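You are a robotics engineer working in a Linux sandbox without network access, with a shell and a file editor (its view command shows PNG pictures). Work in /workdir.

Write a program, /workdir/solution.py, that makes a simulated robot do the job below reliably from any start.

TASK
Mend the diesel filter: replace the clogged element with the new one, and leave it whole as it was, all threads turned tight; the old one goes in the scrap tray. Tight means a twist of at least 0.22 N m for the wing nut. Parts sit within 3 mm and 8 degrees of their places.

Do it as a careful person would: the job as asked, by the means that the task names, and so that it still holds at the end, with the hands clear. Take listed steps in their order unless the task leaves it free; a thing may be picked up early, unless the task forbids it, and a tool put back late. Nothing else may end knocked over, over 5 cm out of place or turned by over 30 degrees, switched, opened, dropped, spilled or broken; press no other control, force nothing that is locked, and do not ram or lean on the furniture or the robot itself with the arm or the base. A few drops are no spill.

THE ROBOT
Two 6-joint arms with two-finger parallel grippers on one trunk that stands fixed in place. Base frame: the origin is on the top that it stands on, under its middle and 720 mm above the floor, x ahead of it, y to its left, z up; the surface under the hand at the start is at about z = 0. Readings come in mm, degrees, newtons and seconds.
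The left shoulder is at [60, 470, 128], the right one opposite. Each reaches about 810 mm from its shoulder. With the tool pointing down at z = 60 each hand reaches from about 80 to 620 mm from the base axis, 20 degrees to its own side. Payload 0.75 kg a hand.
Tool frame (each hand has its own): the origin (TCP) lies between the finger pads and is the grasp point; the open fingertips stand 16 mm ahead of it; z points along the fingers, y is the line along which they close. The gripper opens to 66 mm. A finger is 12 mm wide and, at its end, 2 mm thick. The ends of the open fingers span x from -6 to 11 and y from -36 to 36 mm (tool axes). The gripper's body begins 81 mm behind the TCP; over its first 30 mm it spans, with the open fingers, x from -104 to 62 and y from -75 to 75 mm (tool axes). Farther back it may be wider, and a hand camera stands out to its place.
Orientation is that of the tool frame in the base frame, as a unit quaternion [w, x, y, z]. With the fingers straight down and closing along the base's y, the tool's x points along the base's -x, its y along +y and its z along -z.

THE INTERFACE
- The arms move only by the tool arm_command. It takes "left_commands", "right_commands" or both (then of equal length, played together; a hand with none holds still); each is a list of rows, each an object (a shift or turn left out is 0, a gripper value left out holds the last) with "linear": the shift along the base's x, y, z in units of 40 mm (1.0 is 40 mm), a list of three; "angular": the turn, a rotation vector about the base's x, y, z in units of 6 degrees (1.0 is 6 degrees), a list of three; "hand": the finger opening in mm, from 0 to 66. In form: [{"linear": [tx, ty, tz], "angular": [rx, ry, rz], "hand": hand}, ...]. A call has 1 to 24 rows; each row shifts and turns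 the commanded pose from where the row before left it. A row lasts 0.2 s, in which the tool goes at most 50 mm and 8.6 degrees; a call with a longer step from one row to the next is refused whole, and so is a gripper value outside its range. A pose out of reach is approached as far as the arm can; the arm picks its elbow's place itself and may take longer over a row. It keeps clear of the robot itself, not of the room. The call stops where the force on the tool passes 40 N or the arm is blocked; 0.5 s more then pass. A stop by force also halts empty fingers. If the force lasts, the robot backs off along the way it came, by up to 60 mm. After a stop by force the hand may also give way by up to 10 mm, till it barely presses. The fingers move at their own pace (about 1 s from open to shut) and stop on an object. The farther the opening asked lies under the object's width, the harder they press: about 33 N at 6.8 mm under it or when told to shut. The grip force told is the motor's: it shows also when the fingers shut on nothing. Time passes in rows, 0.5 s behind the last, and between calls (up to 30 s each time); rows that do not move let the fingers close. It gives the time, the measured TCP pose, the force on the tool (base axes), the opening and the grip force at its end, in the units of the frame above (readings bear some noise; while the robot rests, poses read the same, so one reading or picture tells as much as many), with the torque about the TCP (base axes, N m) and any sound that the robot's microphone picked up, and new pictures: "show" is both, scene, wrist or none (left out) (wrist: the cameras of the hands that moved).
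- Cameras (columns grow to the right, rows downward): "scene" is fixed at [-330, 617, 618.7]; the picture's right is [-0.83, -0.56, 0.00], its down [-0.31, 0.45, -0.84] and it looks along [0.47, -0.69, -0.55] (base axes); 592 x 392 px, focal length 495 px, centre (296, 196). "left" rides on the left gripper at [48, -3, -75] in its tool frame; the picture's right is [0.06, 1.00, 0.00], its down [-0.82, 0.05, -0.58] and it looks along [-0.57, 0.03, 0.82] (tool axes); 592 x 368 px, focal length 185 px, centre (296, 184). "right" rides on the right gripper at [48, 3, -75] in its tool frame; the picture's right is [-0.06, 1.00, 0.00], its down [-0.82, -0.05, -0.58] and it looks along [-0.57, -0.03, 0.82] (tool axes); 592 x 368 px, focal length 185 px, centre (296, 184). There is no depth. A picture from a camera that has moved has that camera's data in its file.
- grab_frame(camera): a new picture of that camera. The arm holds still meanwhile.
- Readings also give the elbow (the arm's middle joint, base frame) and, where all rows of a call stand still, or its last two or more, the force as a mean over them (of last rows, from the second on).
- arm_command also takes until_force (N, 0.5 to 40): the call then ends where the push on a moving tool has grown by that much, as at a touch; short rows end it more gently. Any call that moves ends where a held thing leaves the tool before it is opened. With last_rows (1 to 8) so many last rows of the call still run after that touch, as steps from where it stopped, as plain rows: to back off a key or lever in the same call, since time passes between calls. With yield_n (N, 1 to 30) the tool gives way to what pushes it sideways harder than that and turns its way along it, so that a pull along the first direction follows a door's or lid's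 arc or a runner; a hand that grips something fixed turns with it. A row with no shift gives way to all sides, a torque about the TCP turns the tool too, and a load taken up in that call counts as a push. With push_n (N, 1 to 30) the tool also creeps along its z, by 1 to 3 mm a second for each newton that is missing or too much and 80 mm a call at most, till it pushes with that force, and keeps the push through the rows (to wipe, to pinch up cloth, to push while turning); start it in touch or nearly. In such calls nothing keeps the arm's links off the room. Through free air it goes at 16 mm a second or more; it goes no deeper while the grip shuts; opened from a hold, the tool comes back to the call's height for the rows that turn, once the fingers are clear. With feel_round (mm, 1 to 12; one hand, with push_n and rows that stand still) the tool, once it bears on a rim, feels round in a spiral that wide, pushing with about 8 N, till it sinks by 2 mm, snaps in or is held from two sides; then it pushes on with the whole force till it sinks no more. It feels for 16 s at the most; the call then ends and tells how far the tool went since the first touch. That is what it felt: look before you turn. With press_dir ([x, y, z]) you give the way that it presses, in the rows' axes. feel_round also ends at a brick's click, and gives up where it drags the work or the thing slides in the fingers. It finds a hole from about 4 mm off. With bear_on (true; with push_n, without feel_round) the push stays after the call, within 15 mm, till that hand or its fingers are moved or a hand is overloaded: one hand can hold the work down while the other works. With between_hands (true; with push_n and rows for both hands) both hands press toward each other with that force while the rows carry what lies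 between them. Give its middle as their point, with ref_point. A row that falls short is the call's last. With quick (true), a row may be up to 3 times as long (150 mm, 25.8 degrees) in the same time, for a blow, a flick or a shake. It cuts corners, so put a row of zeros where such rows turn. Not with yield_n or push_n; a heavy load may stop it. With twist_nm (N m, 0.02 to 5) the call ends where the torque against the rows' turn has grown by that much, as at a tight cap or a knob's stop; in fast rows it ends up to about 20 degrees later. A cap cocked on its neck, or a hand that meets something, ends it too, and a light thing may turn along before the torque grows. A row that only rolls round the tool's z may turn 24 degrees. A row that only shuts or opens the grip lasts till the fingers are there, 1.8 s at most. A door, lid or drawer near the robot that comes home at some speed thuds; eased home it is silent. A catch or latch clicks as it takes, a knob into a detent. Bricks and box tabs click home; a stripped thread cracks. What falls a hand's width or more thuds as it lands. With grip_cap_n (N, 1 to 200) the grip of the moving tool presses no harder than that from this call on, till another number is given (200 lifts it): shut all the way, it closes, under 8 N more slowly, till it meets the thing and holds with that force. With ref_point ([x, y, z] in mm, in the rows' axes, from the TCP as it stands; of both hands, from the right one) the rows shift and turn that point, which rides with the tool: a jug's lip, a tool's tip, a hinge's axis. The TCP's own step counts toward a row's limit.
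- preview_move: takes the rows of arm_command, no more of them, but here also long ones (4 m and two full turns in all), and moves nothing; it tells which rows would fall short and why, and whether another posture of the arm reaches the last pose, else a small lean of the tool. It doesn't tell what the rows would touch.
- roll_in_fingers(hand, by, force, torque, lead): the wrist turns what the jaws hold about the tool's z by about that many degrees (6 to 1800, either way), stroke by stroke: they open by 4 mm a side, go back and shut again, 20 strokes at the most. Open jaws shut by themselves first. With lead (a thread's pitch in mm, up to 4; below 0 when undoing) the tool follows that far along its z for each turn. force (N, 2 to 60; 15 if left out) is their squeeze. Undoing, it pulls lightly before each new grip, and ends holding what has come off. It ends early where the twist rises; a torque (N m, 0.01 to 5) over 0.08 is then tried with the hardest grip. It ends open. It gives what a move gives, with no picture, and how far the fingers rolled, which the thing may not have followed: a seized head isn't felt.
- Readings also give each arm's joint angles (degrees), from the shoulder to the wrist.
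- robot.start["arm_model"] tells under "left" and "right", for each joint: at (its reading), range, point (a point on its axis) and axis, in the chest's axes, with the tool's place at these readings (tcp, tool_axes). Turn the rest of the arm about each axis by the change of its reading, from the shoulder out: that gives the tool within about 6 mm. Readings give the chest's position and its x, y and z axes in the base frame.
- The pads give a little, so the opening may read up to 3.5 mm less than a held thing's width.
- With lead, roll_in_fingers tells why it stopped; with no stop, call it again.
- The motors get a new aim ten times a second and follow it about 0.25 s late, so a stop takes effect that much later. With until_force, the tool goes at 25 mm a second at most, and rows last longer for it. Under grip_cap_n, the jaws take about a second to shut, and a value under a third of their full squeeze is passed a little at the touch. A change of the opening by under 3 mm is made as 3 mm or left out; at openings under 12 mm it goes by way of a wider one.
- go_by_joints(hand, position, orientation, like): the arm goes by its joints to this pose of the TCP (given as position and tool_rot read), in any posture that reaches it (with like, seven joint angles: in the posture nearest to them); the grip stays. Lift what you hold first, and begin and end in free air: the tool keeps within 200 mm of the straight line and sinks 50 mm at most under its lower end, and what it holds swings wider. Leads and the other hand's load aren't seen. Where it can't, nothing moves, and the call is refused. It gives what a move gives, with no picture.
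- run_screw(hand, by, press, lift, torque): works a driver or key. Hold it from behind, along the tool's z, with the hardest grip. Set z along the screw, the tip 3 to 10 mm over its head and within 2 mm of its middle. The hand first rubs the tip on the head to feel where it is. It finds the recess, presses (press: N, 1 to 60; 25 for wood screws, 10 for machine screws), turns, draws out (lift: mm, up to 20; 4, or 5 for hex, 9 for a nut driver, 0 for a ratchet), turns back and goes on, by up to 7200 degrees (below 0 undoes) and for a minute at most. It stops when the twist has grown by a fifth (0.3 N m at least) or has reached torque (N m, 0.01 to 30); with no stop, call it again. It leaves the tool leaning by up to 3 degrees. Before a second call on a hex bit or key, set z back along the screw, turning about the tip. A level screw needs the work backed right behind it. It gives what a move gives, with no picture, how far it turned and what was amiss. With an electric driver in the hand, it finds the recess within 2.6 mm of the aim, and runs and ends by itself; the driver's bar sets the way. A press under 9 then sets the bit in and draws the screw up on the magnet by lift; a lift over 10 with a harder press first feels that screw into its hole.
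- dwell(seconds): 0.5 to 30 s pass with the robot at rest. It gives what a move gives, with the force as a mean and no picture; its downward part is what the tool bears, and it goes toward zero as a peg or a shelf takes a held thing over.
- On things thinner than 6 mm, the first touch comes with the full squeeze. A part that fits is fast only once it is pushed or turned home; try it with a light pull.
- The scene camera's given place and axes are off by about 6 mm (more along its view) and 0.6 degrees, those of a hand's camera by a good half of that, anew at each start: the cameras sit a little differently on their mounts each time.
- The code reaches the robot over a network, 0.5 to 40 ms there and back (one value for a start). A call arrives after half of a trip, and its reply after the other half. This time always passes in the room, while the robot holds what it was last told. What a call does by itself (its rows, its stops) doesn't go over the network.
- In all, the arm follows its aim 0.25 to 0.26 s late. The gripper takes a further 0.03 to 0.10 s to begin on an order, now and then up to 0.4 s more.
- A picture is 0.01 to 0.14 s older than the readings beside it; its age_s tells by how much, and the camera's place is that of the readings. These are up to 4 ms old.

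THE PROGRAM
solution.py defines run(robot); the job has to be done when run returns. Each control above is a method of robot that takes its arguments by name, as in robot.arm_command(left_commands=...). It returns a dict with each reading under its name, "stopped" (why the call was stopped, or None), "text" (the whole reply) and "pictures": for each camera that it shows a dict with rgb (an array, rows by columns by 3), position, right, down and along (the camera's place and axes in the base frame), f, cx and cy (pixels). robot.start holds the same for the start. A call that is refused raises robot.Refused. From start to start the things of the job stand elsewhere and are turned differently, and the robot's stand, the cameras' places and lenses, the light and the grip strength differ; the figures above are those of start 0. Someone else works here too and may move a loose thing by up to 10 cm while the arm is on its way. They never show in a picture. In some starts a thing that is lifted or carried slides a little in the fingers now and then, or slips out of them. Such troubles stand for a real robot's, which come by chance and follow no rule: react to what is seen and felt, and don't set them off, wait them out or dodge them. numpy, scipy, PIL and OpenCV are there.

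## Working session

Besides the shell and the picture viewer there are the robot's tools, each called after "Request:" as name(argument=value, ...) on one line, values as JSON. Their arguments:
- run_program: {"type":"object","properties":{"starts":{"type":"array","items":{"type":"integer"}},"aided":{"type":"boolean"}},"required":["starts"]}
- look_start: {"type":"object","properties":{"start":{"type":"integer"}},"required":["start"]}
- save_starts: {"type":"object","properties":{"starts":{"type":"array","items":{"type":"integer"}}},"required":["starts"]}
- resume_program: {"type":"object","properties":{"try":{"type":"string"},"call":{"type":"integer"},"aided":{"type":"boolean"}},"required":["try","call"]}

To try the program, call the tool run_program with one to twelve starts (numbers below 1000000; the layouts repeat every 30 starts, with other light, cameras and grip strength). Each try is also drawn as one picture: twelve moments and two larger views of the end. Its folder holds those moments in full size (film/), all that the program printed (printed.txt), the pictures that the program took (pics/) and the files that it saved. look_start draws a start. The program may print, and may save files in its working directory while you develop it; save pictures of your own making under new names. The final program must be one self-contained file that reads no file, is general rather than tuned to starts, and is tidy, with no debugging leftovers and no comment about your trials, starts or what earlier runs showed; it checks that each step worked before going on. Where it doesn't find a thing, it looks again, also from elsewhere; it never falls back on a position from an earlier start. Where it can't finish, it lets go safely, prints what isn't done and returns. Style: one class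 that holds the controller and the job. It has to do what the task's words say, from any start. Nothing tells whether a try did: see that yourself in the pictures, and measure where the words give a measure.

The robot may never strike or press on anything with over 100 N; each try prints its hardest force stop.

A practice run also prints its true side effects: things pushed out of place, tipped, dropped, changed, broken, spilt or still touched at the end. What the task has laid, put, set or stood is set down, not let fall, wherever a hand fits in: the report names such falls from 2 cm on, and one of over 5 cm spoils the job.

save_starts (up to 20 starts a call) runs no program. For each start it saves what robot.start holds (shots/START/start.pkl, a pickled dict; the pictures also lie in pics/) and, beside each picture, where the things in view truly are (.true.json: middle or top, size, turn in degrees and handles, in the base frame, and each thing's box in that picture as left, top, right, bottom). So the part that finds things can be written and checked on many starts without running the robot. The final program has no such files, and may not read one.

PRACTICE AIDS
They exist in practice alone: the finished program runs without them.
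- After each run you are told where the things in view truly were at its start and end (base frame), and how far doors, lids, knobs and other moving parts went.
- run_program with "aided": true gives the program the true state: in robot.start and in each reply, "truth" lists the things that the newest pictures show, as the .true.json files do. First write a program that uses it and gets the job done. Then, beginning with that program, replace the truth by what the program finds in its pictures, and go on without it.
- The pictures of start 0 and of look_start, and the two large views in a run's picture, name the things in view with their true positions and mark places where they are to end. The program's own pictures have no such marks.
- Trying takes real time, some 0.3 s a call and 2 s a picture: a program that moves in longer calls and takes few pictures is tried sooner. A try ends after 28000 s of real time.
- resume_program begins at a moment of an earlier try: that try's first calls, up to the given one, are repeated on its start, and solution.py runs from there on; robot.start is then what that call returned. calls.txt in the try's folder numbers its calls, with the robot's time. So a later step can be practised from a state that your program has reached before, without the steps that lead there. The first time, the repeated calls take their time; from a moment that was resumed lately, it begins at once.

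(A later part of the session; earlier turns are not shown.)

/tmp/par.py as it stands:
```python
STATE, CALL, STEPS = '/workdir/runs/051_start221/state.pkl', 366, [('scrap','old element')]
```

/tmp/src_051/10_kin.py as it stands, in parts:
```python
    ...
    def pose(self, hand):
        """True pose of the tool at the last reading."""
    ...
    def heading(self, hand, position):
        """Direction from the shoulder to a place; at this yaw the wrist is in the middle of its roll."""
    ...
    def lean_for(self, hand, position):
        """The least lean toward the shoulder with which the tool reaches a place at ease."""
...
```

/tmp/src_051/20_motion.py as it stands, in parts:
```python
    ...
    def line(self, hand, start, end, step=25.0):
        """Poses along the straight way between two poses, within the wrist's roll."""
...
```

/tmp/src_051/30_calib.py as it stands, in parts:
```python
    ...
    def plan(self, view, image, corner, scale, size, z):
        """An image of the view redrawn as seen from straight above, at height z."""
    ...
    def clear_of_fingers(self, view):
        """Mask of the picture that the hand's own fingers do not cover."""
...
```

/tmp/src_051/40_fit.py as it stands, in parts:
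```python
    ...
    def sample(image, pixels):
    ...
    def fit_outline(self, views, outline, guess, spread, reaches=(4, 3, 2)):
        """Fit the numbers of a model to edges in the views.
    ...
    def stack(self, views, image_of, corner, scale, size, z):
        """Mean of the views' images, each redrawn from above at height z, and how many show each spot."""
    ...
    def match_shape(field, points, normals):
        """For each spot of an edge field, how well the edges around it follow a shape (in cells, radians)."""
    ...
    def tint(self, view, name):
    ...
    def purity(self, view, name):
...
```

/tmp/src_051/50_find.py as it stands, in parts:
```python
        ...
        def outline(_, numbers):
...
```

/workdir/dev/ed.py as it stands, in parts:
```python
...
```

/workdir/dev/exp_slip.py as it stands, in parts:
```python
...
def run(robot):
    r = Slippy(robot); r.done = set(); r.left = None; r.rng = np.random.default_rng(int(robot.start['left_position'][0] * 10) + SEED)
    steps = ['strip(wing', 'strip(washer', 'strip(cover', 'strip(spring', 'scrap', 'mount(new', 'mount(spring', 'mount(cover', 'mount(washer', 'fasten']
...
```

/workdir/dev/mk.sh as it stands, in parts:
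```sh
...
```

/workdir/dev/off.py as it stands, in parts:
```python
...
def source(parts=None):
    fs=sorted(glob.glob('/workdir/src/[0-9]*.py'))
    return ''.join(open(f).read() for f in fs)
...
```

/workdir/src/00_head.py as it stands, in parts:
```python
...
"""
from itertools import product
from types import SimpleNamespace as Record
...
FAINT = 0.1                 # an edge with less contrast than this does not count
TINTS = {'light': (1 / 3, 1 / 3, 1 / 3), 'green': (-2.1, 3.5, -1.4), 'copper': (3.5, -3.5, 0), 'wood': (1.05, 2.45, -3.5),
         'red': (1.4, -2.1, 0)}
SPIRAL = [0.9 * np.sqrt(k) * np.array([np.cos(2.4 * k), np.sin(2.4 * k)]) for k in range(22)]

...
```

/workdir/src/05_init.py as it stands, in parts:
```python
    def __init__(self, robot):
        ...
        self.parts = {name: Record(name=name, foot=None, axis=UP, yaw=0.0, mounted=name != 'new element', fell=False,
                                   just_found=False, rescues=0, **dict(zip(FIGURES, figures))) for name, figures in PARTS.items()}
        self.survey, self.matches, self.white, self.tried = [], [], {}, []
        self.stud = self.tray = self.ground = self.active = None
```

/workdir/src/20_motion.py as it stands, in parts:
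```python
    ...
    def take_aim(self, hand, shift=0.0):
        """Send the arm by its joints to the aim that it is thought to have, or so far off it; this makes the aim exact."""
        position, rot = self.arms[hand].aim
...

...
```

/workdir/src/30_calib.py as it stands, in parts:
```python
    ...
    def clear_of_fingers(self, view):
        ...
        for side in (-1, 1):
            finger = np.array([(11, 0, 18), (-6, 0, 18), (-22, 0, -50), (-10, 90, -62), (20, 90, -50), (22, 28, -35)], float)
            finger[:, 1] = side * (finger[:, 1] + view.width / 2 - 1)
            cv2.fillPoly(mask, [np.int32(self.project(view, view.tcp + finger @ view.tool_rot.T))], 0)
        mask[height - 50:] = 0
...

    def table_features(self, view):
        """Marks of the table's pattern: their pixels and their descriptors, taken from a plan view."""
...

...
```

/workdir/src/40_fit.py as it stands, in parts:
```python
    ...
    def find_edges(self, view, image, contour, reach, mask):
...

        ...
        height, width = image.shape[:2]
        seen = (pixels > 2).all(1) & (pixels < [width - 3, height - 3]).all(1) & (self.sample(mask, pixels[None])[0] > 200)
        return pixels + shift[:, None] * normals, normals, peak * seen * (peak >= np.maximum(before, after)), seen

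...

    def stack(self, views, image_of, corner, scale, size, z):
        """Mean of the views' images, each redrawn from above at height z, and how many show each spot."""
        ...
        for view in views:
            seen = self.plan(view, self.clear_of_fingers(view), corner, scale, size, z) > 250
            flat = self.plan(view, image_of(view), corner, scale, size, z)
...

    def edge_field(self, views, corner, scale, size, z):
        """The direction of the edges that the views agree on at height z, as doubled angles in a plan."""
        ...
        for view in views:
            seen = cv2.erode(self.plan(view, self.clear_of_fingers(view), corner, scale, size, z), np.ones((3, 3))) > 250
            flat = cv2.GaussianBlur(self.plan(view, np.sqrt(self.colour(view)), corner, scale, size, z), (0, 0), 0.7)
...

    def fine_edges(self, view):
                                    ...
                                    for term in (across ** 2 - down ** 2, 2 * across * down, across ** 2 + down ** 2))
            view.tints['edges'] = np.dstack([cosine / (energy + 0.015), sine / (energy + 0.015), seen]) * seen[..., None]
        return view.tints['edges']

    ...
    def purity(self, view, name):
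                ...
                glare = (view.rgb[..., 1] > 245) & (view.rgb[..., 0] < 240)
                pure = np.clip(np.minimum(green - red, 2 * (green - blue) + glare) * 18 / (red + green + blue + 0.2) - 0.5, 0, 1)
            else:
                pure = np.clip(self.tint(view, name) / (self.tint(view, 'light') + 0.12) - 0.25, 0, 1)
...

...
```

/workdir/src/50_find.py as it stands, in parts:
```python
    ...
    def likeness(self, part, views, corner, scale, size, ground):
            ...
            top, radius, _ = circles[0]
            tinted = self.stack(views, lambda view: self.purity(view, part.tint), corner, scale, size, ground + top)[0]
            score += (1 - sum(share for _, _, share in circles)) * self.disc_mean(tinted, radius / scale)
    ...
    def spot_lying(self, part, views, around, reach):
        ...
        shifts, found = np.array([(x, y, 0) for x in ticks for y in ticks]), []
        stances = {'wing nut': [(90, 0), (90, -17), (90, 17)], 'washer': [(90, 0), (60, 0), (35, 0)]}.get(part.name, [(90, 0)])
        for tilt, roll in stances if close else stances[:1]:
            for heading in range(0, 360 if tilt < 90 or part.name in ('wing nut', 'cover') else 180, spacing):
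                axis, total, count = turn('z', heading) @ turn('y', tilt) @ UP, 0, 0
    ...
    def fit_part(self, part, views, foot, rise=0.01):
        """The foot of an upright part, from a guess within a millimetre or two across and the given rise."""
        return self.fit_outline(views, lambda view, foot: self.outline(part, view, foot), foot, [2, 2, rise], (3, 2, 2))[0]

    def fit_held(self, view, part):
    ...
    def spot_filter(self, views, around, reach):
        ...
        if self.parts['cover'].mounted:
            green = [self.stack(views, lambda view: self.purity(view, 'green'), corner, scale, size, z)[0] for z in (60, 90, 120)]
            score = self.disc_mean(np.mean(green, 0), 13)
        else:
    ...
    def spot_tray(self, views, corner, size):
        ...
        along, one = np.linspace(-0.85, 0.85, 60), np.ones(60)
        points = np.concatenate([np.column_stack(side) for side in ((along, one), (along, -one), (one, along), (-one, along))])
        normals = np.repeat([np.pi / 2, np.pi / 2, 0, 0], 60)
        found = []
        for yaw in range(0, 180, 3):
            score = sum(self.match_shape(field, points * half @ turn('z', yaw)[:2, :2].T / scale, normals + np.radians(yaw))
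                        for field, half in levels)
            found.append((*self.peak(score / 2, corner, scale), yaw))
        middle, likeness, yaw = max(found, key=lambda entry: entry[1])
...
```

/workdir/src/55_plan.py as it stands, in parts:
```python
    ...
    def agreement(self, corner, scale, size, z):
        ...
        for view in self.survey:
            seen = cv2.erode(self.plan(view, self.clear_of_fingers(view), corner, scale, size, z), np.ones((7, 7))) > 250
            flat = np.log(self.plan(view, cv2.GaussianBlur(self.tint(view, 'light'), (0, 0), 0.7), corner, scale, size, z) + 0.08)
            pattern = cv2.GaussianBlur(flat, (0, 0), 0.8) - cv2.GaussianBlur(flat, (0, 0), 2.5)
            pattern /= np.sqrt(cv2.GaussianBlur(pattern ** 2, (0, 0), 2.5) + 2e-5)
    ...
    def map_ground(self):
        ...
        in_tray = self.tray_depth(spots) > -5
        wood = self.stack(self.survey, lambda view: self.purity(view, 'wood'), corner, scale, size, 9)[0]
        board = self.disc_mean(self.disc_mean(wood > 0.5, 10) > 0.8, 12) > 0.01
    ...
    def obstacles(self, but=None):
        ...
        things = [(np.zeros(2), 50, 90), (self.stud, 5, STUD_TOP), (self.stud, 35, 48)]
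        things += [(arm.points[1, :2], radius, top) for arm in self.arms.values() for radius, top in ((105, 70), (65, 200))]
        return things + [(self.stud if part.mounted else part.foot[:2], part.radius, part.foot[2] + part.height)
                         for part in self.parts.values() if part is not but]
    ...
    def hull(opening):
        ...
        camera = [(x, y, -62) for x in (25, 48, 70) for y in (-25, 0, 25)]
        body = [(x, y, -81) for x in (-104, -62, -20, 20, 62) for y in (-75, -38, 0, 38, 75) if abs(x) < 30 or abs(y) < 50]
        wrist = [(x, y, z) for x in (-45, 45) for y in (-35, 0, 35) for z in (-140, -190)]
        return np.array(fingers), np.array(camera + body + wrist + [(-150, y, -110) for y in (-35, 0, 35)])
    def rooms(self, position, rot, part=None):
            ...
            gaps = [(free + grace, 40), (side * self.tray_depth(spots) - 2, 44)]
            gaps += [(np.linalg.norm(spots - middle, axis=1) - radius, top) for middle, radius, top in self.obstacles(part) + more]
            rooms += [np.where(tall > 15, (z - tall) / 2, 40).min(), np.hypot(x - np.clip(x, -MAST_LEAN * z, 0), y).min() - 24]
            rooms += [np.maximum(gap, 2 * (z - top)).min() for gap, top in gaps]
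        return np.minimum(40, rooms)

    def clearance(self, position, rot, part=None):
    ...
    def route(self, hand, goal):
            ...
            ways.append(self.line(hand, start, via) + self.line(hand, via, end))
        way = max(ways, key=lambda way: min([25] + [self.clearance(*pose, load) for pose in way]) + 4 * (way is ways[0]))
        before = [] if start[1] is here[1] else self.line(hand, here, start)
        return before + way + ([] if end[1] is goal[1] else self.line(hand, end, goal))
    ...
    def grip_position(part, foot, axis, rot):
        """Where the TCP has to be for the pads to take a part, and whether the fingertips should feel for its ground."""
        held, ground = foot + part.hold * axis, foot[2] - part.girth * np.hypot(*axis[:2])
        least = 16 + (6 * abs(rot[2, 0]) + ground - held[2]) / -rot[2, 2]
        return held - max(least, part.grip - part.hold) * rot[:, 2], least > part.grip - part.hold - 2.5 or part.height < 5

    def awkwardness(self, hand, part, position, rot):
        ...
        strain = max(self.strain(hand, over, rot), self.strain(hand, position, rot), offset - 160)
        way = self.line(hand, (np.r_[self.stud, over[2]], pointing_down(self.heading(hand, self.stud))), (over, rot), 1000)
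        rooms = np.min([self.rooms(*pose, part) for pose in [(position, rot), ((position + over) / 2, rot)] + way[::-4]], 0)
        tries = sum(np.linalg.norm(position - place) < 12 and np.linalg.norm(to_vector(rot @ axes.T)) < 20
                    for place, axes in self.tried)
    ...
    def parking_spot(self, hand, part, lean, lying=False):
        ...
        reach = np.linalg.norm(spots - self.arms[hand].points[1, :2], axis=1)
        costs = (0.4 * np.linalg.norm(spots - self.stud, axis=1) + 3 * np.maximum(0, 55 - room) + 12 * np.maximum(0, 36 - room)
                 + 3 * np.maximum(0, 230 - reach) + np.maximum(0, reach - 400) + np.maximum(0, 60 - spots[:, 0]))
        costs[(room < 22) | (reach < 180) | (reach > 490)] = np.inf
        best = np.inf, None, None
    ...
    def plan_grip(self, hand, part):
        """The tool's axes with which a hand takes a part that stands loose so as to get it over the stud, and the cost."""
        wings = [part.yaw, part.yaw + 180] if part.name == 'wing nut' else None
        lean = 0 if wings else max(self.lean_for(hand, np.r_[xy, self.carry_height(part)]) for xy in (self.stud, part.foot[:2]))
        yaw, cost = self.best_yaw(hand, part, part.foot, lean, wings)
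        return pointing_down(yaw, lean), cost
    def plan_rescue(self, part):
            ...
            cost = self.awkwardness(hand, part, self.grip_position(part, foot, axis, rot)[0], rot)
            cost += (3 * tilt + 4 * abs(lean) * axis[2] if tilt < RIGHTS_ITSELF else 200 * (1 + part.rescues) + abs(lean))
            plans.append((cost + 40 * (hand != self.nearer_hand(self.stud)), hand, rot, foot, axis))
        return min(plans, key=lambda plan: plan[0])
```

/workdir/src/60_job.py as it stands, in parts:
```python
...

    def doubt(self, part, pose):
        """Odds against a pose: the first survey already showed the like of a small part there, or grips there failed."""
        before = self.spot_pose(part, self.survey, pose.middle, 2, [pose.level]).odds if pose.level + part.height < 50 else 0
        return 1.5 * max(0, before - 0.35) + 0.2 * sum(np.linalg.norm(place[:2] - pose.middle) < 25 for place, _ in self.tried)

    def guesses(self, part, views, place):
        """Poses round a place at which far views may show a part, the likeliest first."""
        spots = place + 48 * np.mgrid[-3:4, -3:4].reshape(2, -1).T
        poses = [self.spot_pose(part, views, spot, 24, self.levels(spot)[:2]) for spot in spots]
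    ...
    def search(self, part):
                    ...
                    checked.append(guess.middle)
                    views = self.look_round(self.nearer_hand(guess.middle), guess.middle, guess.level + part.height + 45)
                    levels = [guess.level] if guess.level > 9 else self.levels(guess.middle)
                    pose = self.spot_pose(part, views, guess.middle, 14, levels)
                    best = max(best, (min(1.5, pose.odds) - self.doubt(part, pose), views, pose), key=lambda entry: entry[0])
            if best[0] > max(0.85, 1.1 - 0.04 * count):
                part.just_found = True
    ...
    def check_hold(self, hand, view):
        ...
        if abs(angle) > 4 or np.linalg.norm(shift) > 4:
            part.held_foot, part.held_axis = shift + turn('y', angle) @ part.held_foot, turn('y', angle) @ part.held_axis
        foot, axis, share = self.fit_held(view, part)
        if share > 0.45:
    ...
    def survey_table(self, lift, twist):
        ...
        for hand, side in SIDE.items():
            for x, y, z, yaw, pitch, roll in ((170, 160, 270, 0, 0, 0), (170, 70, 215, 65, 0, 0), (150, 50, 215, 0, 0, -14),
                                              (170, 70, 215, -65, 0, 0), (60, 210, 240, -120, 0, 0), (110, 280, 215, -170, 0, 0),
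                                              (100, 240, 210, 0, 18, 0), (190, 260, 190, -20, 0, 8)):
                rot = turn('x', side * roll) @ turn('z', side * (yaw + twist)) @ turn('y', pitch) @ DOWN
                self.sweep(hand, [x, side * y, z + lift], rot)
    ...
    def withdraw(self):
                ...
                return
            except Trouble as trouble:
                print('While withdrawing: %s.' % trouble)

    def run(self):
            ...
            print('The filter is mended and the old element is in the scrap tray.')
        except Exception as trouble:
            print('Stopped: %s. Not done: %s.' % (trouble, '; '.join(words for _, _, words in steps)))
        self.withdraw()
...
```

```bash
cd /workdir; cp -r src /tmp/src_052; cat > /tmp/e.py <<'E'
exec(open('/workdir/dev/ed.py').read())
sub(H,"""'copper': (3.5, -3.5, 0), 'wood': (1.05, 2.45, -3.5),
         'red': (1.4, -2.1, 0)}""","""'copper': (3.5, -3.5, 0),
         'wood': (1.05, 2.45, -3.5), 'red': (1.4, -2.1, 0)}""")
sub(H,"""SPIRAL = [""","""SURVEY = (                  # the left hand's poses for a look over the table: x, y, z, yaw, pitch, roll
    (170, 160, 270, 0, 0, 0), (170, 70, 215, 65, 0, 0), (150, 50, 215, 0, 0, -14), (170, 70, 215, -65, 0, 0),
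    (60, 210, 240, -120, 0, 0), (110, 280, 215, -170, 0, 0), (100, 240, 210, 0, 18, 0), (190, 260, 190, -20, 0, 8))
SPIRAL = [""")
between(J,"            for x, y, z, yaw, pitch, roll in ((170","                rot = turn('x', side","            for x, y, z, yaw, pitch, roll in SURVEY:\n")
sub(I,"""**dict(zip(FIGURES, figures))) for name, figures in PARTS.items()}""","""**dict(zip(FIGURES, figures)))
                      for name, figures in PARTS.items()}""")
sub(M,"Send the arm by its joints to the aim that it is thought to have, or so far off it; this makes the aim exact.","Send the arm by its joints to the aim that it is thought to have, plus a shift; this makes the aim exact.")
sub(C,"""            finger = np.array([(11, 0, 18), (-6, 0, 18), (-22, 0, -50), (-10, 90, -62), (20, 90, -50), (22, 28, -35)], float)
            finger[:, 1] = side * (finger[:, 1] + view.width / 2 - 1)
""","""            finger = [(11, 0, 18), (-6, 0, 18), (-22, 0, -50), (-10, 90, -62), (20, 90, -50), (22, 28, -35)]
            finger = (finger + np.array([0, view.width / 2 - 1, 0])) * [1, side, 1]
""")
sub(C,"""    def table_features(self, view):""","""    def seen_in_plan(self, view, corner, scale, size, z, margin=0):
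        \"\"\"The cells of a plan that a view shows, so many cells clear of the fingers and the picture's edge.\"\"\"
        mask = self.plan(view, self.clear_of_fingers(view), corner, scale, size, z)
        return cv2.erode(mask, np.ones((2 * margin + 1, 2 * margin + 1))) > 250

    def table_features(self, view):""")
sub(F,"""        seen = (pixels > 2).all(1) & (pixels < [width - 3, height - 3]).all(1) & (self.sample(mask, pixels[None])[0] > 200)
""","""        seen = ((pixels > 2) & (pixels < [width - 3, height - 3])).all(1) & (self.sample(mask, pixels[None])[0] > 200)
""")
sub(F,"seen = self.plan(view, self.clear_of_fingers(view), corner, scale, size, z) > 250","seen = self.seen_in_plan(view, corner, scale, size, z)")
sub(F,"seen = cv2.erode(self.plan(view, self.clear_of_fingers(view), corner, scale, size, z), np.ones((3, 3))) > 250","seen = self.seen_in_plan(view, corner, scale, size, z, 1)")
sub(P,"seen = cv2.erode(self.plan(view, self.clear_of_fingers(view), corner, scale, size, z), np.ones((7, 7))) > 250","seen = self.seen_in_plan(view, corner, scale, size, z, 3)")
sub(F,"""            view.tints['edges'] = np.dstack([cosine / (energy + 0.015), sine / (energy + 0.015), seen]) * seen[..., None]
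""","""            energy += 0.015
            view.tints['edges'] = np.dstack([cosine / energy, sine / energy, seen]) * seen[..., None]
""")
sub(F,"""                pure = np.clip(np.minimum(green - red, 2 * (green - blue) + glare) * 18 / (red + green + blue + 0.2) - 0.5, 0, 1)
""","""                excess = np.minimum(green - red, 2 * (green - blue) + glare)
                pure = np.clip(excess * 18 / (red + green + blue + 0.2) - 0.5, 0, 1)
""")
sub(N,"""        stances = {'wing nut': [(90, 0), (90, -17), (90, 17)], 'washer': [(90, 0), (60, 0), (35, 0)]}.get(part.name, [(90, 0)])
        for tilt, roll in stances if close else stances[:1]:
""","""        others = {'wing nut': [(90, -17), (90, 17)], 'washer': [(60, 0), (35, 0)]}.get(part.name, [])
        for tilt, roll in [(90, 0)] + (others if close else []):
""")
sub(N,"""        return self.fit_outline(views, lambda view, foot: self.outline(part, view, foot), foot, [2, 2, rise], (3, 2, 2))[0]
""","""        return self.fit_outline(views, partial(self.outline, part), foot, [2, 2, rise], (3, 2, 2))[0]
""")
sub(H,"from itertools import product","from functools import partial\nfrom itertools import product")
sub(N,"""            green = [self.stack(views, lambda view: self.purity(view, 'green'), corner, scale, size, z)[0] for z in (60, 90, 120)]
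""","""            green = [self.tint_plan(views, 'green', corner, scale, size, z) for z in (60, 90, 120)]
""")
sub(N,"self.stack(views, lambda view: self.purity(view, part.tint), corner, scale, size, ground + top)[0]","self.tint_plan(views, part.tint, corner, scale, size, ground + top)")
sub(P,"self.stack(self.survey, lambda view: self.purity(view, 'wood'), corner, scale, size, 9)[0]","self.tint_plan(self.survey, 'wood', corner, scale, size, 9)")
between(F,"    def stack(self","    def edge_field",'''    def tint_plan(self, views, tint, corner, scale, size, z):
        """How surely each spot of a plan at height z has a tint, as a mean of the views that show it."""
        total, count = 0, 0
        for view in views:
            seen = self.seen_in_plan(view, corner, scale, size, z)
            total, count = total + seen * self.plan(view, self.purity(view, tint), corner, scale, size, z), count + seen
        return total / np.maximum(count, 1)

''')
sub(N,"""        points = np.concatenate([np.column_stack(side) for side in ((along, one), (along, -one), (one, along), (-one, along))])
""","""        points = np.column_stack([np.r_[along, along, one, -one], np.r_[one, -one, along, along]])
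""")
sub(N,"""            score = sum(self.match_shape(field, points * half @ turn('z', yaw)[:2, :2].T / scale, normals + np.radians(yaw))
                        for field, half in levels)
""","""            rot, turned = turn('z', yaw)[:2, :2], normals + np.radians(yaw)
            score = sum(self.match_shape(field, points * half @ rot.T / scale, turned) for field, half in levels)
""")
sub(P,"""            flat = np.log(self.plan(view, cv2.GaussianBlur(self.tint(view, 'light'), (0, 0), 0.7), corner, scale, size, z) + 0.08)
""","""            light = cv2.GaussianBlur(self.tint(view, 'light'), (0, 0), 0.7)
            flat = np.log(self.plan(view, light, corner, scale, size, z) + 0.08)
""")
sub(P,"""        things += [(arm.points[1, :2], radius, top) for arm in self.arms.values() for radius, top in ((105, 70), (65, 200))]
""","""        things += [(arm.points[1, :2], *size) for arm in self.arms.values() for size in ((105, 70), (65, 200))]
""")
sub(P,"""for y in (-75, -38, 0, 38, 75) if abs(x) < 30 or abs(y) < 50]""","""for y in (-75, -38, 0, 38, 75)
                if abs(x) < 30 or abs(y) < 50]""")
sub(P,"""            gaps += [(np.linalg.norm(spots - middle, axis=1) - radius, top) for middle, radius, top in self.obstacles(part) + more]
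            rooms += [np.where(tall > 15, (z - tall) / 2, 40).min(), np.hypot(x - np.clip(x, -MAST_LEAN * z, 0), y).min() - 24]
""","""            gaps += [(np.linalg.norm(spots - middle, axis=1) - radius, top)
                     for middle, radius, top in self.obstacles(part) + more]
            from_mast = np.hypot(x - np.clip(x, -MAST_LEAN * z, 0), y) - 24
            rooms += [np.where(tall > 15, (z - tall) / 2, 40).min(), from_mast.min()]
""")
sub(P,"""        way = max(ways, key=lambda way: min([25] + [self.clearance(*pose, load) for pose in way]) + 4 * (way is ways[0]))
""","""        rooms = [min([25] + [self.clearance(*pose, load) for pose in way]) for way in ways]
        way = ways[np.argmax(np.add(rooms, [4, 0, 0]))]
""")
sub(P,"Where the TCP has to be for the pads to take a part, and whether the fingertips should feel for its ground.","Where the TCP has to be for the pads to take a part, and whether the fingertips should touch its ground.")
sub(P,"""        return held - max(least, part.grip - part.hold) * rot[:, 2], least > part.grip - part.hold - 2.5 or part.height < 5
""","""        usual = part.grip - part.hold
        return held - max(least, usual) * rot[:, 2], least > usual - 2.5 or part.height < 5
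""")
sub(P,"""        way = self.line(hand, (np.r_[self.stud, over[2]], pointing_down(self.heading(hand, self.stud))), (over, rot), 1000)
        rooms = np.min([self.rooms(*pose, part) for pose in [(position, rot), ((position + over) / 2, rot)] + way[::-4]], 0)
""","""        way = self.line(hand, (np.r_[self.stud, over[2]], self.stud_rot(hand, 0)), (over, rot), 1000)
        poses = [(position, rot), ((position + over) / 2, rot)] + way[::-4]
        rooms = np.min([self.rooms(*pose, part) for pose in poses], 0)
""")
sub(P,"""        costs = (0.4 * np.linalg.norm(spots - self.stud, axis=1) + 3 * np.maximum(0, 55 - room) + 12 * np.maximum(0, 36 - room)
                 + 3 * np.maximum(0, 230 - reach) + np.maximum(0, reach - 400) + np.maximum(0, 60 - spots[:, 0]))
""","""        costs = (0.4 * np.linalg.norm(spots - self.stud, axis=1) + np.maximum(0, 60 - spots[:, 0])
                 + 3 * np.maximum(0, 55 - room) + 12 * np.maximum(0, 36 - room)
                 + 3 * np.maximum(0, 230 - reach) + np.maximum(0, reach - 400))
""")
sub(P,"The tool's axes with which a hand takes a part that stands loose so as to get it over the stud, and the cost.","The tool's axes for taking a part that stands loose so as to get it over the stud, and their cost.")
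sub(P,"""        lean = 0 if wings else max(self.lean_for(hand, np.r_[xy, self.carry_height(part)]) for xy in (self.stud, part.foot[:2]))
""","""        places = [np.r_[xy, self.carry_height(part)] for xy in (self.stud, part.foot[:2])]
        lean = 0 if wings else max(self.lean_for(hand, place) for place in places)
""")
sub(P,"""            cost += (3 * tilt + 4 * abs(lean) * axis[2] if tilt < RIGHTS_ITSELF else 200 * (1 + part.rescues) + abs(lean))
""","""            if tilt < RIGHTS_ITSELF:
                cost += 3 * tilt + 4 * abs(lean) * axis[2]
            else:
                cost += 200 * (1 + part.rescues) + abs(lean)
""")
between(J,"    def doubt(self","    def guesses(",'''    def doubt(self, part, pose):
        """Odds against a pose: the survey already showed the like of a small part there, or grips there failed."""
        small = pose.level + part.height < 50
        before = self.spot_pose(part, self.survey, pose.middle, 2, [pose.level]).odds if small else 0
        failures = sum(np.linalg.norm(place[:2] - pose.middle) < 25 for place, _ in self.tried)
        return 1.5 * max(0, before - 0.35) + 0.2 * failures

''')
sub(J,"""                    views = self.look_round(self.nearer_hand(guess.middle), guess.middle, guess.level + part.height + 45)
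""","""                    hand = self.nearer_hand(guess.middle)
                    views = self.look_round(hand, guess.middle, guess.level + part.height + 45)
""")
sub(J,"""                    best = max(best, (min(1.5, pose.odds) - self.doubt(part, pose), views, pose), key=lambda entry: entry[0])
""","""                    odds = min(1.5, pose.odds) - self.doubt(part, pose)
                    best = (odds, views, pose) if odds > best[0] else best
""")
sub(J,"""            part.held_foot, part.held_axis = shift + turn('y', angle) @ part.held_foot, turn('y', angle) @ part.held_axis
""","""            swing = turn('y', angle)
            part.held_foot, part.held_axis = shift + swing @ part.held_foot, swing @ part.held_axis
""")
E
python3 /tmp/e.py; awk 'length>120{print FILENAME":"FNR":"$0}' src/[0-9]*.py; grep -n "stack(" src/*; cat > /tmp/cmp.py <<'E'
import sys,pickle
s=open('/workdir/dev/off.py').read().replace('/workdir/src/',sys.argv[1]+'/'); exec(s)
j=load('/workdir/runs/052_start221/state.pkl'); j.tried=[]; j.now=[t for t in j.trace if 'left_position' in t][-1]
out=[]
j.parts['cover'].mounted=True
out.append(j.spot_filter(j.survey,np.array([190,0]),160)); t=j.spot_tray(j.survey,np.array([-80.,-420]),(450,840)); out.append((t[0].middle,t[0].yaw,t[1]))
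j.map_ground(); out.append((j.ground.room.sum(),j.ground.tall.sum()))
for n,p in j.parts.items():
    out.append((n,j.parking_spot('left',p,0))); p.foot=np.array([250.,200,0]); out.append(j.plan_grip('left',p)[1]); p.axis=np.array([1.,0,0]); out.append(j.plan_rescue(p)[:2]); p.axis=UP
    q=j.spot_pose(p,j.views[40:43],np.array([150.,100]),14,[0]); out.append((q.odds,q.foot)); out.append(j.doubt(p,q)); out.append(j.fit_part(p,j.views[40:43],np.r_[j.stud,p.seat]))
out.append(np.array([a for a,b in j.route('left',(np.array([100.,-20,190]),pointing_down(-100)))]).sum(0))
for o in out: print(o)
E
python3 /tmp/cmp.py /tmp/src_052 > /tmp/o1; python3 /tmp/cmp.py /workdir/src > /tmp/o2; diff /tmp/o1 /tmp/o2 && echo same; wc -l /tmp/o1
```

```text
src/10_kin.py:27:        return tcp, rot @ arm.rot, np.vstack([np.radians(np.cross(axes, tcp - np.array(points))).T, axes.T])
src/30_calib.py:40:        return lens @ view.rot.T @ np.column_stack([[scale, 0, 0], [0, scale, 0], origin])
src/40_fit.py:77:            slopes = np.column_stack([(misses(numbers + 0.01 * step) - misses(numbers)) / 0.01
src/40_fit.py:117:            view.tints['edges'] = np.dstack([cosine / energy, sine / energy, seen]) * seen[..., None]
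src/40_fit.py:138:        return self.match_shape(field, radius * np.column_stack([np.cos(angles), np.sin(angles)]), angles)
src/40_fit.py:149:        return corner + scale * np.dstack(np.meshgrid(np.arange(size[0]), np.arange(size[1])))
src/50_find.py:175:        points = np.column_stack([np.r_[along, along, one, -one], np.r_[one, -one, along, along]])
src/50_find.py:188:        along = np.stack([np.cos(headings), np.sin(headings), 0 * headings], 1)
same
40 /tmp/o1
```

```bash
cd /workdir; python3 - <<'E'
exec(open('/workdir/dev/ed.py').read())
sub(J,"""            except Trouble as trouble:
                print('While withdrawing""","""            except Exception as trouble:
                print('While withdrawing""")
E
echo "SEED, COUNT = 2, 3" > /tmp/par.py; dev/mk.sh dev/log.py dev/exp_slip.py /tmp/par.py; df -h /workdir | tail -1
```

```text
/dev/vda        252G   13G   69G  16% /
```

Request:
run_program(starts=[230,231,232,233,234,235,236,237], aided=true)

```text
start 230: the program ran to its end; ended at 6298 s after 3296 calls; force stops 0; side effects: none; picture: runs/054_start230/film.png
truly, at the start (base frame, mm): filter head middle [166.0, -21.0, 72.0], turned -98.0 degrees; new element middle [131.0, 179.0, 39.0], turned 25.0 degrees; filter cover middle [166.0, -21.0, 87.0], turned -98.0 degrees; wing nut middle [166.0, -21.0, 147.0], turned -98.0 degrees; scrap top [97.0, -253.0, 4.0], turned -109.0 degrees; thick short bolt middle [502.0, 419.0, 11.0], turned 67.0 degrees; big nut middle [519.0, 471.0, 9.0], turned -70.0 degrees; thin short bolt middle [528.0, 455.0, 9.0], turned 105.0 degrees; leaflet middle [432.0, -31.0, 133.0], turned -96.0 degrees; ball stud middle [594.0, 462.0, 16.0], turned to -0.0 degrees (shut 0.0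, open 22.0); bolt nut middle [611.0, 520.0, 12.0], turned -94.0 degrees; ball joint middle [630.0, 447.0, 14.0], turned 122.0 degrees; long bright bolt middle [638.0, 494.0, 13.0], turned 86.0 degrees; scrap tray middle [97.0, -253.0, 18.0], turned -109.0 degrees; longer dark bolt middle [649.0, 517.0, 13.0], turned -94.0 degrees; longest bolt middle [665.0, 538.0, 12.0], turned 85.0 degrees
truly, at the end (base frame, mm): filter head middle [166.0, -22.0, 72.0], turned -98.0 degrees; new element middle [165.0, -22.0, 70.0], turned 28.0 degrees; filter spring middle [339.0, -357.0, 8.0], turned -98.0 degrees; filter cover middle [262.0, 134.0, 47.0], turned -94.0 degrees; copper washer middle [251.0, -272.0, 2.0], turned 142.0 degrees; wing nut middle [241.0, -178.0, 11.0], turned -92.0 degrees; clogged element middle [98.0, -252.0, 34.0], turned -20.0 degrees; scrap top [97.0, -253.0, 4.0], turned -109.0 degrees; scrap tray middle [97.0, -253.0, 18.0], turned -109.0 degrees; filter board middle [86.0, 221.0, 11.0], turned -103.0 degrees; thick short bolt middle [502.0, 419.0, 11.0], turned 67.0 degrees; leaflet middle [432.0, -31.0, 133.0], turned -96.0 degrees; thin short bolt middle [528.0, 455.0, 9.0], turned 105.0 degrees; big nut middle [519.0, 471.0, 9.0], turned -70.0 degrees
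truly, parts that move: ball stud turns from 0 (shut) to 22 (open) degrees: -0 at the start, -0 to -0 on the way, -0 at the end
DROP strip(cover) [166. -22. 132.]
Trying again: the cover has swung in the fingers.
Trying again: the fingers did not shut on the spring.
DROP mount(spring) [ 210. -246.  190.]
Trying again: the spring has left the fingers.
Trying again: the spring does not stand where it should.
Trying again: the fingers met something beside the spring.
Trying again: the fingers met something beside the spring.
Stopped: the spring does not show. Not done: put on the spring; put on the cover; put on the washer; screw the wing nut tight; see that the old element is still in the scrap tray.

start 231: the program ran to its end; ended at 2388 s after 1568 calls; force stops 0; side effects: none; picture: runs/054_start231/film.png
truly, at the start (base frame, mm): filter head middle [203.0, 4.0, 72.0], turned -108.0 degrees; new element middle [141.0, 252.0, 39.0], turned -127.0 degrees; filter cover middle [203.0, 4.0, 87.0], turned -108.0 degrees; copper washer middle [203.0, 4.0, 135.0], turned -108.0 degrees; wing nut middle [203.0, 4.0, 147.0], turned -108.0 degrees; scrap top [115.0, -232.0, 4.0], turned -67.0 degrees; leaflet middle [472.0, 13.0, 133.0], turned -101.0 degrees; scrap tray middle [115.0, -232.0, 18.0], turned -67.0 degrees; filter board middle [112.0, 225.0, 11.0], turned -127.0 degrees; pebble middle [611.0, -297.0, 4.0], turned -13.0 degrees
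truly, at the end (base frame, mm): filter head middle [201.0, 10.0, 72.0], turned -108.0 degrees; filter cover middle [201.0, 9.0, 87.0], turned -108.0 degrees; copper washer middle [202.0, 10.0, 135.0], turned 91.0 degrees; wing nut middle [201.0, 10.0, 147.0], turned -179.0 degrees; clogged element middle [115.0, -231.0, 34.0], turned -134.0 degrees; scrap top [115.0, -232.0, 4.0], turned -67.0 degrees; scrap tray middle [115.0, -232.0, 18.0], turned -67.0 degrees; filter board middle [112.0, 225.0, 11.0], turned -127.0 degrees; thick short bolt middle [502.0, 469.0, 11.0], turned 67.0 degrees; thin short bolt middle [528.0, 505.0, 9.0], turned 105.0 degrees; big nut middle [519.0, 521.0, 9.0], turned -70.0 degrees; leaflet middle [472.0, 13.0, 133.0], turned -101.0 degrees
truly, parts that move: ball stud turns from 0 (shut) to 22 (open) degrees: -0 at the start, -0 to -0 on the way, -0 at the end
DROP strip(wing nut) [230.  54. 192.]
Trying again: the wing nut has left the fingers.
DROP mount(spring) [ 236. -143.  128.]
Trying again: the spring has left the fingers.
DROP mount(washer) [238. 153. 128.]
Trying again: the washer has left the fingers.
Trying again: the wing nut has shifted in the fingers.
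Trying again: the wing nut has left the fingers.
Trying again: the wing nut does not stand where it should.
The filter is mended and the old element is in the scrap tray.

start 232: the program ran to its end; ended at 1573 s after 1148 calls; force stops 0; side effects: none; picture: runs/054_start232/film.png
truly, at the start (base frame, mm): filter head middle [227.0, -22.0, 72.0], turned -107.0 degrees; new element middle [166.0, 200.0, 39.0], turned 68.0 degrees; filter cover middle [227.0, -22.0, 87.0], turned -107.0 degrees; copper washer middle [227.0, -22.0, 135.0], turned -107.0 degrees; wing nut middle [227.0, -22.0, 147.0], turned -107.0 degrees; scrap top [59.0, -223.0, 4.0], turned -104.0 degrees; leaflet middle [437.0, -70.0, 133.0], turned -89.0 degrees; thick short bolt middle [502.0, 419.0, 11.0], turned 67.0 degrees; big nut middle [519.0, 471.0, 9.0], turned -70.0 degrees; thin short bolt middle [528.0, 455.0, 9.0], turned 105.0 degrees; scrap tray middle [59.0, -223.0, 18.0], turned -104.0 degrees; ball stud middle [594.0, 462.0, 16.0], turned to -0.0 degrees (shut 0.0, open 22.0); bolt nut middle [611.0, 520.0, 12.0], turned -94.0 degrees; filter board middle [127.0, 219.0, 11.0], turned -75.0 degrees; ball joint middle [630.0, 447.0, 14.0], turned 122.0 degrees; long bright bolt middle [638.0, 494.0, 13.0], turned 86.0 degrees
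truly, at the end (base frame, mm): filter head middle [226.0, -24.0, 72.0], turned -107.0 degrees; filter cover middle [226.0, -24.0, 87.0], turned -102.0 degrees; copper washer middle [226.0, -24.0, 135.0], turned -106.0 degrees; wing nut middle [226.0, -24.0, 147.0], turned -160.0 degrees; clogged element middle [57.0, -223.0, 34.0], turned -163.0 degrees; scrap top [59.0, -223.0, 4.0], turned -104.0 degrees; filter board middle [127.0, 219.0, 11.0], turned -75.0 degrees; scrap tray middle [59.0, -223.0, 18.0], turned -104.0 degrees; thick short bolt middle [502.0, 419.0, 11.0], turned 67.0 degrees; leaflet middle [437.0, -70.0, 133.0], turned -89.0 degrees; thin short bolt middle [528.0, 455.0, 9.0], turned 105.0 degrees; big nut middle [519.0, 471.0, 9.0], turned -70.0 degrees
truly, parts that move: ball stud turns from 0 (shut) to 22 (open) degrees: -0 at the start, -0 to -0 on the way, -0 at the end
DROP strip(cover) [240. -36. 234.]
Trying again: the cover has left the fingers.
Trying again: the new element does not stand where it should.
DROP mount(cover) [ 274. -363.  141.]
Trying again: the cover has left the fingers.
DROP fasten(wing nut) [ 257. -161.  190.]
Trying again: the wing nut has left the fingers.
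The filter is mended and the old element is in the scrap tray.

start 233: the program ran to its end; ended at 2330 s after 1502 calls; force stops 0; side effects: none; picture: runs/054_start233/film.png
truly, at the start (base frame, mm): filter head middle [139.0, 21.0, 72.0], turned -100.0 degrees; new element middle [84.0, 275.0, 39.0], turned -147.0 degrees; filter cover middle [139.0, 21.0, 87.0], turned -100.0 degrees; copper washer middle [139.0, 21.0, 135.0], turned -100.0 degrees; wing nut middle [139.0, 21.0, 147.0], turned -100.0 degrees; scrap top [51.0, -216.0, 4.0], turned -88.0 degrees; leaflet middle [403.0, -21.0, 133.0], turned -73.0 degrees; scrap tray middle [51.0, -216.0, 18.0], turned -88.0 degrees; filter board middle [35.0, 266.0, 11.0], turned -90.0 degrees
truly, at the end (base frame, mm): filter head middle [139.0, 21.0, 72.0], turned -100.0 degrees; filter cover middle [138.0, 20.0, 87.0], turned -100.0 degrees; copper washer middle [138.0, 20.0, 135.0], turned -66.0 degrees; wing nut middle [139.0, 21.0, 147.0], turned 4.0 degrees; clogged element middle [54.0, -216.0, 34.0], turned -149.0 degrees; scrap top [51.0, -216.0, 4.0], turned -88.0 degrees; scrap tray middle [51.0, -216.0, 18.0], turned -88.0 degrees; filter board middle [35.0, 266.0, 11.0], turned -90.0 degrees; leaflet middle [403.0, -21.0, 133.0], turned -73.0 degrees
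truly, parts that move: ball stud turns from 0 (shut) to 22 (open) degrees: -0 at the start, -0 to -0 on the way, -0 at the end
DROP strip(washer) [190. 186. 189.]
Trying again: the washer has left the fingers.
Trying again: the washer does not stand where it should.
DROP mount(new element) [ 89. 278. 163.]
Trying again: the new element has left the fingers.
DROP mount(washer) [ 203. -119.  106.]
Trying again: the washer has left the fingers.
The filter is mended and the old element is in the scrap tray.

start 234: the program ran to its end; ended at 4315 s after 2255 calls; force stops 0; side effects: df spring on the floor; picture: runs/054_start234/film.png
truly, at the start (base frame, mm): filter head middle [130.0, 11.0, 72.0], turned 83.0 degrees; new element middle [59.0, -196.0, 39.0], turned -54.0 degrees; filter cover middle [130.0, 11.0, 87.0], turned 83.0 degrees; copper washer middle [130.0, 11.0, 135.0], turned 83.0 degrees; wing nut middle [130.0, 11.0, 147.0], turned 83.0 degrees; scrap top [128.0, 239.0, 4.0], turned 122.0 degrees; scrap tray middle [128.0, 239.0, 18.0], turned 122.0 degrees; filter board middle [100.0, -224.0, 11.0], turned 102.0 degrees
truly, at the end (base frame, mm): filter head middle [130.0, 15.0, 72.0], turned 83.0 degrees; new element middle [130.0, 15.0, 70.0], turned -48.0 degrees; filter spring middle [731.0, 543.0, -710.0], turned 140.0 degrees; filter cover middle [213.0, -133.0, 47.0], turned 72.0 degrees; copper washer middle [-43.0, 213.0, 2.0], turned 65.0 degrees; wing nut middle [41.0, 141.0, 11.0], turned 71.0 degrees; clogged element middle [128.0, 237.0, 34.0], turned 46.0 degrees; scrap top [128.0, 239.0, 4.0], turned 122.0 degrees; scrap tray middle [128.0, 239.0, 18.0], turned 122.0 degrees; filter board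 middle [100.0, -224.0, 11.0], turned 102.0 degrees
truly, parts that move: ball stud turns from 0 (shut) to 22 (open) degrees: -0 at the start, -0 to -0 on the way, -0 at the end
DROP strip(wing nut) [156.  76. 190.]
Trying again: the wing nut has left the fingers.
Trying again: the fingers met something beside the wing nut.
Trying again: the fingers met something beside the wing nut.
DROP strip(spring) [130.  18. 148.]
Trying again: the spring has left the fingers.
DROP mount(spring) [209. 136.  92.]
Trying again: the spring has left the fingers.
Trying again: the fingers met something beside the spring.
Stopped: the spring does not show. Not done: put on the spring; put on the cover; put on the washer; screw the wing nut tight; see that the old element is still in the scrap tray.

start 235: the program ran to its end; ended at 3847 s after 1884 calls; force stops 13, the hardest at 83 N; side effects: none; picture: runs/054_start235/film.png
truly, at the start (base frame, mm): filter head middle [167.0, -54.0, 72.0], turned 95.0 degrees; new element middle [138.0, -226.0, 39.0], turned 24.0 degrees; filter cover middle [167.0, -54.0, 87.0], turned 95.0 degrees; copper washer middle [167.0, -54.0, 135.0], turned 95.0 degrees; wing nut middle [167.0, -54.0, 147.0], turned 95.0 degrees; scrap top [117.0, 226.0, 4.0], turned 58.0 degrees; scrap tray middle [117.0, 226.0, 18.0], turned 58.0 degrees; filter board middle [137.0, -286.0, 11.0], turned 84.0 degrees
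truly, at the end (base frame, mm): filter head middle [167.0, -55.0, 72.0], turned 95.0 degrees; new element middle [138.0, -286.0, 39.0], turned 34.0 degrees; filter spring middle [-25.0, -110.0, 8.0], turned 113.0 degrees; filter cover middle [199.0, 121.0, 47.0], turned 120.0 degrees; copper washer middle [-3.0, -227.0, 2.0], turned 38.0 degrees; wing nut middle [45.0, -142.0, 11.0], turned -120.0 degrees; clogged element middle [167.0, -55.0, 70.0], turned 95.0 degrees; scrap top [117.0, 226.0, 4.0], turned 58.0 degrees; filter board middle [138.0, -283.0, 11.0], turned 84.0 degrees; scrap tray middle [117.0, 226.0, 18.0], turned 58.0 degrees
truly, parts that move: ball stud turns from 0 (shut) to 22 (open) degrees: -0 at the start, -0 to -0 on the way, -0 at the end
 hand): the force on the tool passed its limit at 47 N (the readings are from after the stop); the commanded pose is now the measured one.
Trying again: the right arm did not get there: stopped in row 6 (right hand): the force on the tool passed its limit at 46 N (the readings are from after the stop); the commanded pose is now the measured one.
Trying again: the right arm did not get there: stopped in row 6 (right hand): the force on the tool passed its limit at 83 N (the readings are from after the stop); the commanded pose is now the measured one.
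Trying again: the right arm did not get there: stopped in row 6 (right hand): the force on the tool passed its limit at 48 N (the readings are from after the stop); the commanded pose is now the measured one.
Trying again: the right arm did not get there: stopped in row 6 (right hand): the force on the tool passed its limit at 57 N (the readings are from after the stop); the commanded pose is now the measured one.
Trying again: the right arm did not get there: stopped in row 6 (right hand): the force on the tool passed its limit at 48 N (the readings are from after the stop); the commanded pose is now the measured one.
Trying again: the right arm did not get there: stopped in row 6 (right hand): the force on the tool passed its limit at 40 N (the readings are from after the stop); the commanded pose is now the measured one.
Trying again: the right arm did not get there: stopped in row 6 (right hand): the force on the tool passed its limit at 48 N (the readings are from after the stop); the commanded pose is now the measured one.
Trying again: the right arm did not get there: stopped in row 6 (right hand): the force on the tool passed its limit at 47 N (the readings are from after the stop); the commanded pose is now the measured one.
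Trying again: the right arm did not get there: stopped in row 7 (right hand): the force on the tool passed its limit at 59 N (the readings are from after the stop); the commanded pose is now the measured one.
Trying again: the right arm did not get there: stopped in row 6 (right hand): the force on the tool passed its limit at 46 N (the readings are from after the stop); the commanded pose is now the measured one.
Stopped: the spring could not be handled. Not done: take off the spring; put the old element in the scrap tray; put on the new element; put on the spring; put on the cover; put on the washer; screw the wing nut tight; see that the old element is still in the scrap tray.

start 236: the program ran to its end; ended at 1312 s after 995 calls; force stops 0; side effects: none; picture: runs/054_start236/film.png
truly, at the start (base frame, mm): filter head middle [239.0, -35.0, 72.0], turned -81.0 degrees; new element middle [177.0, 244.0, 39.0], turned 76.0 degrees; filter cover middle [239.0, -35.0, 87.0], turned -81.0 degrees; copper washer middle [239.0, -35.0, 135.0], turned -81.0 degrees; wing nut middle [239.0, -35.0, 147.0], turned -81.0 degrees; scrap top [51.0, -249.0, 4.0], turned -109.0 degrees; leaflet middle [458.0, -79.0, 133.0], turned -93.0 degrees; filter board middle [117.0, 230.0, 11.0], turned -90.0 degrees; scrap tray middle [51.0, -249.0, 18.0], turned -109.0 degrees
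truly, at the end (base frame, mm): filter head middle [238.0, -36.0, 72.0], turned -81.0 degrees; new element middle [238.0, -37.0, 70.0], turned 68.0 degrees; filter spring middle [238.0, -36.0, 110.0], turned 97.0 degrees; filter cover middle [239.0, -37.0, 87.0], turned -77.0 degrees; copper washer middle [238.0, -36.0, 135.0], turned -89.0 degrees; wing nut middle [238.0, -36.0, 147.0], turned 22.0 degrees; clogged element middle [51.0, -249.0, 34.0], turned 5.0 degrees; scrap top [51.0, -249.0, 4.0], turned -109.0 degrees; filter board middle [117.0, 230.0, 11.0], turned -90.0 degrees; scrap tray middle [51.0, -249.0, 18.0], turned -109.0 degrees; leaflet middle [458.0, -79.0, 133.0], turned -93.0 degrees; thick short bolt middle [502.0, 419.0, 11.0], turned 67.0 degrees; thin short bolt middle [528.0, 455.0, 9.0], turned 105.0 degrees; big nut middle [519.0, 471.0, 9.0], turned -70.0 degrees
DROP strip(cover) [ 298. -317.  237.]
Trying again: the cover has left the fingers.
Trying again: the spring does not stand where it should.
DROP mount(cover) [ 298. -318.  188.]
Trying again: the cover has left the fingers.
DROP mount(washer) [119. -89. 190.]
Trying again: the washer has left the fingers.
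The filter is mended and the old element is in the scrap tray.

start 237: the program ran to its end; ended at 5401 s after 3260 calls; force stops 0; side effects: none; picture: runs/054_start237/film.png
truly, at the start (base frame, mm): filter head middle [161.0, -10.0, 72.0], turned 124.0 degrees; new element middle [159.0, -197.0, 39.0], turned 157.0 degrees; filter cover middle [161.0, -10.0, 87.0], turned 124.0 degrees; copper washer middle [161.0, -10.0, 135.0], turned 124.0 degrees; wing nut middle [161.0, -10.0, 147.0], turned 124.0 degrees; scrap tray middle [110.0, 223.0, 18.0], turned 117.0 degrees; filter board middle [130.0, -243.0, 11.0], turned 64.0 degrees
truly, at the end (base frame, mm): filter head middle [160.0, -7.0, 72.0], turned 124.0 degrees; filter cover middle [161.0, -7.0, 87.0], turned 124.0 degrees; copper washer middle [160.0, -7.0, 135.0], turned 33.0 degrees; wing nut middle [160.0, -7.0, 147.0], turned 167.0 degrees; clogged element middle [110.0, 222.0, 34.0], turned 78.0 degrees; filter board middle [130.0, -243.0, 11.0], turned 64.0 degrees; scrap tray middle [110.0, 223.0, 18.0], turned 117.0 degrees
truly, parts that move: ball stud turns from 0 (shut) to 22 (open) degrees: -0 at the start, -0 to -0 on the way, -0 at the end
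DROP mount(new element) [ 156. -100.  217.]
Trying again: the new element has left the fingers.
Trying again: the right arm did not get there: out of reach.
Trying again: the right arm did not get there: out of reach.
Trying again: the right arm did not get there: out of reach.
Trying again: the right arm did not get there: out of reach.
Trying again: the right arm did not get there: out of reach.
Trying again: the right arm did not get there: out of reach.
Trying again: the right arm did not get there: out of reach.
Trying again: the right arm did not get there: out of reach.
Trying again: the right arm did not get there: out of reach.
Trying again: the right arm did not get there: out of reach.
Trying again: the right arm did not get there: out of reach.
Trying again: the new element does not stand where it should.
DROP mount(spring) [ -30. -236.   44.]
Trying again: the spring has left the fingers.
DROP mount(washer) [ 169. -200.  189.]
Trying again: the washer has left the fingers.
The filter is mended and the old element is in the scrap tray.
```

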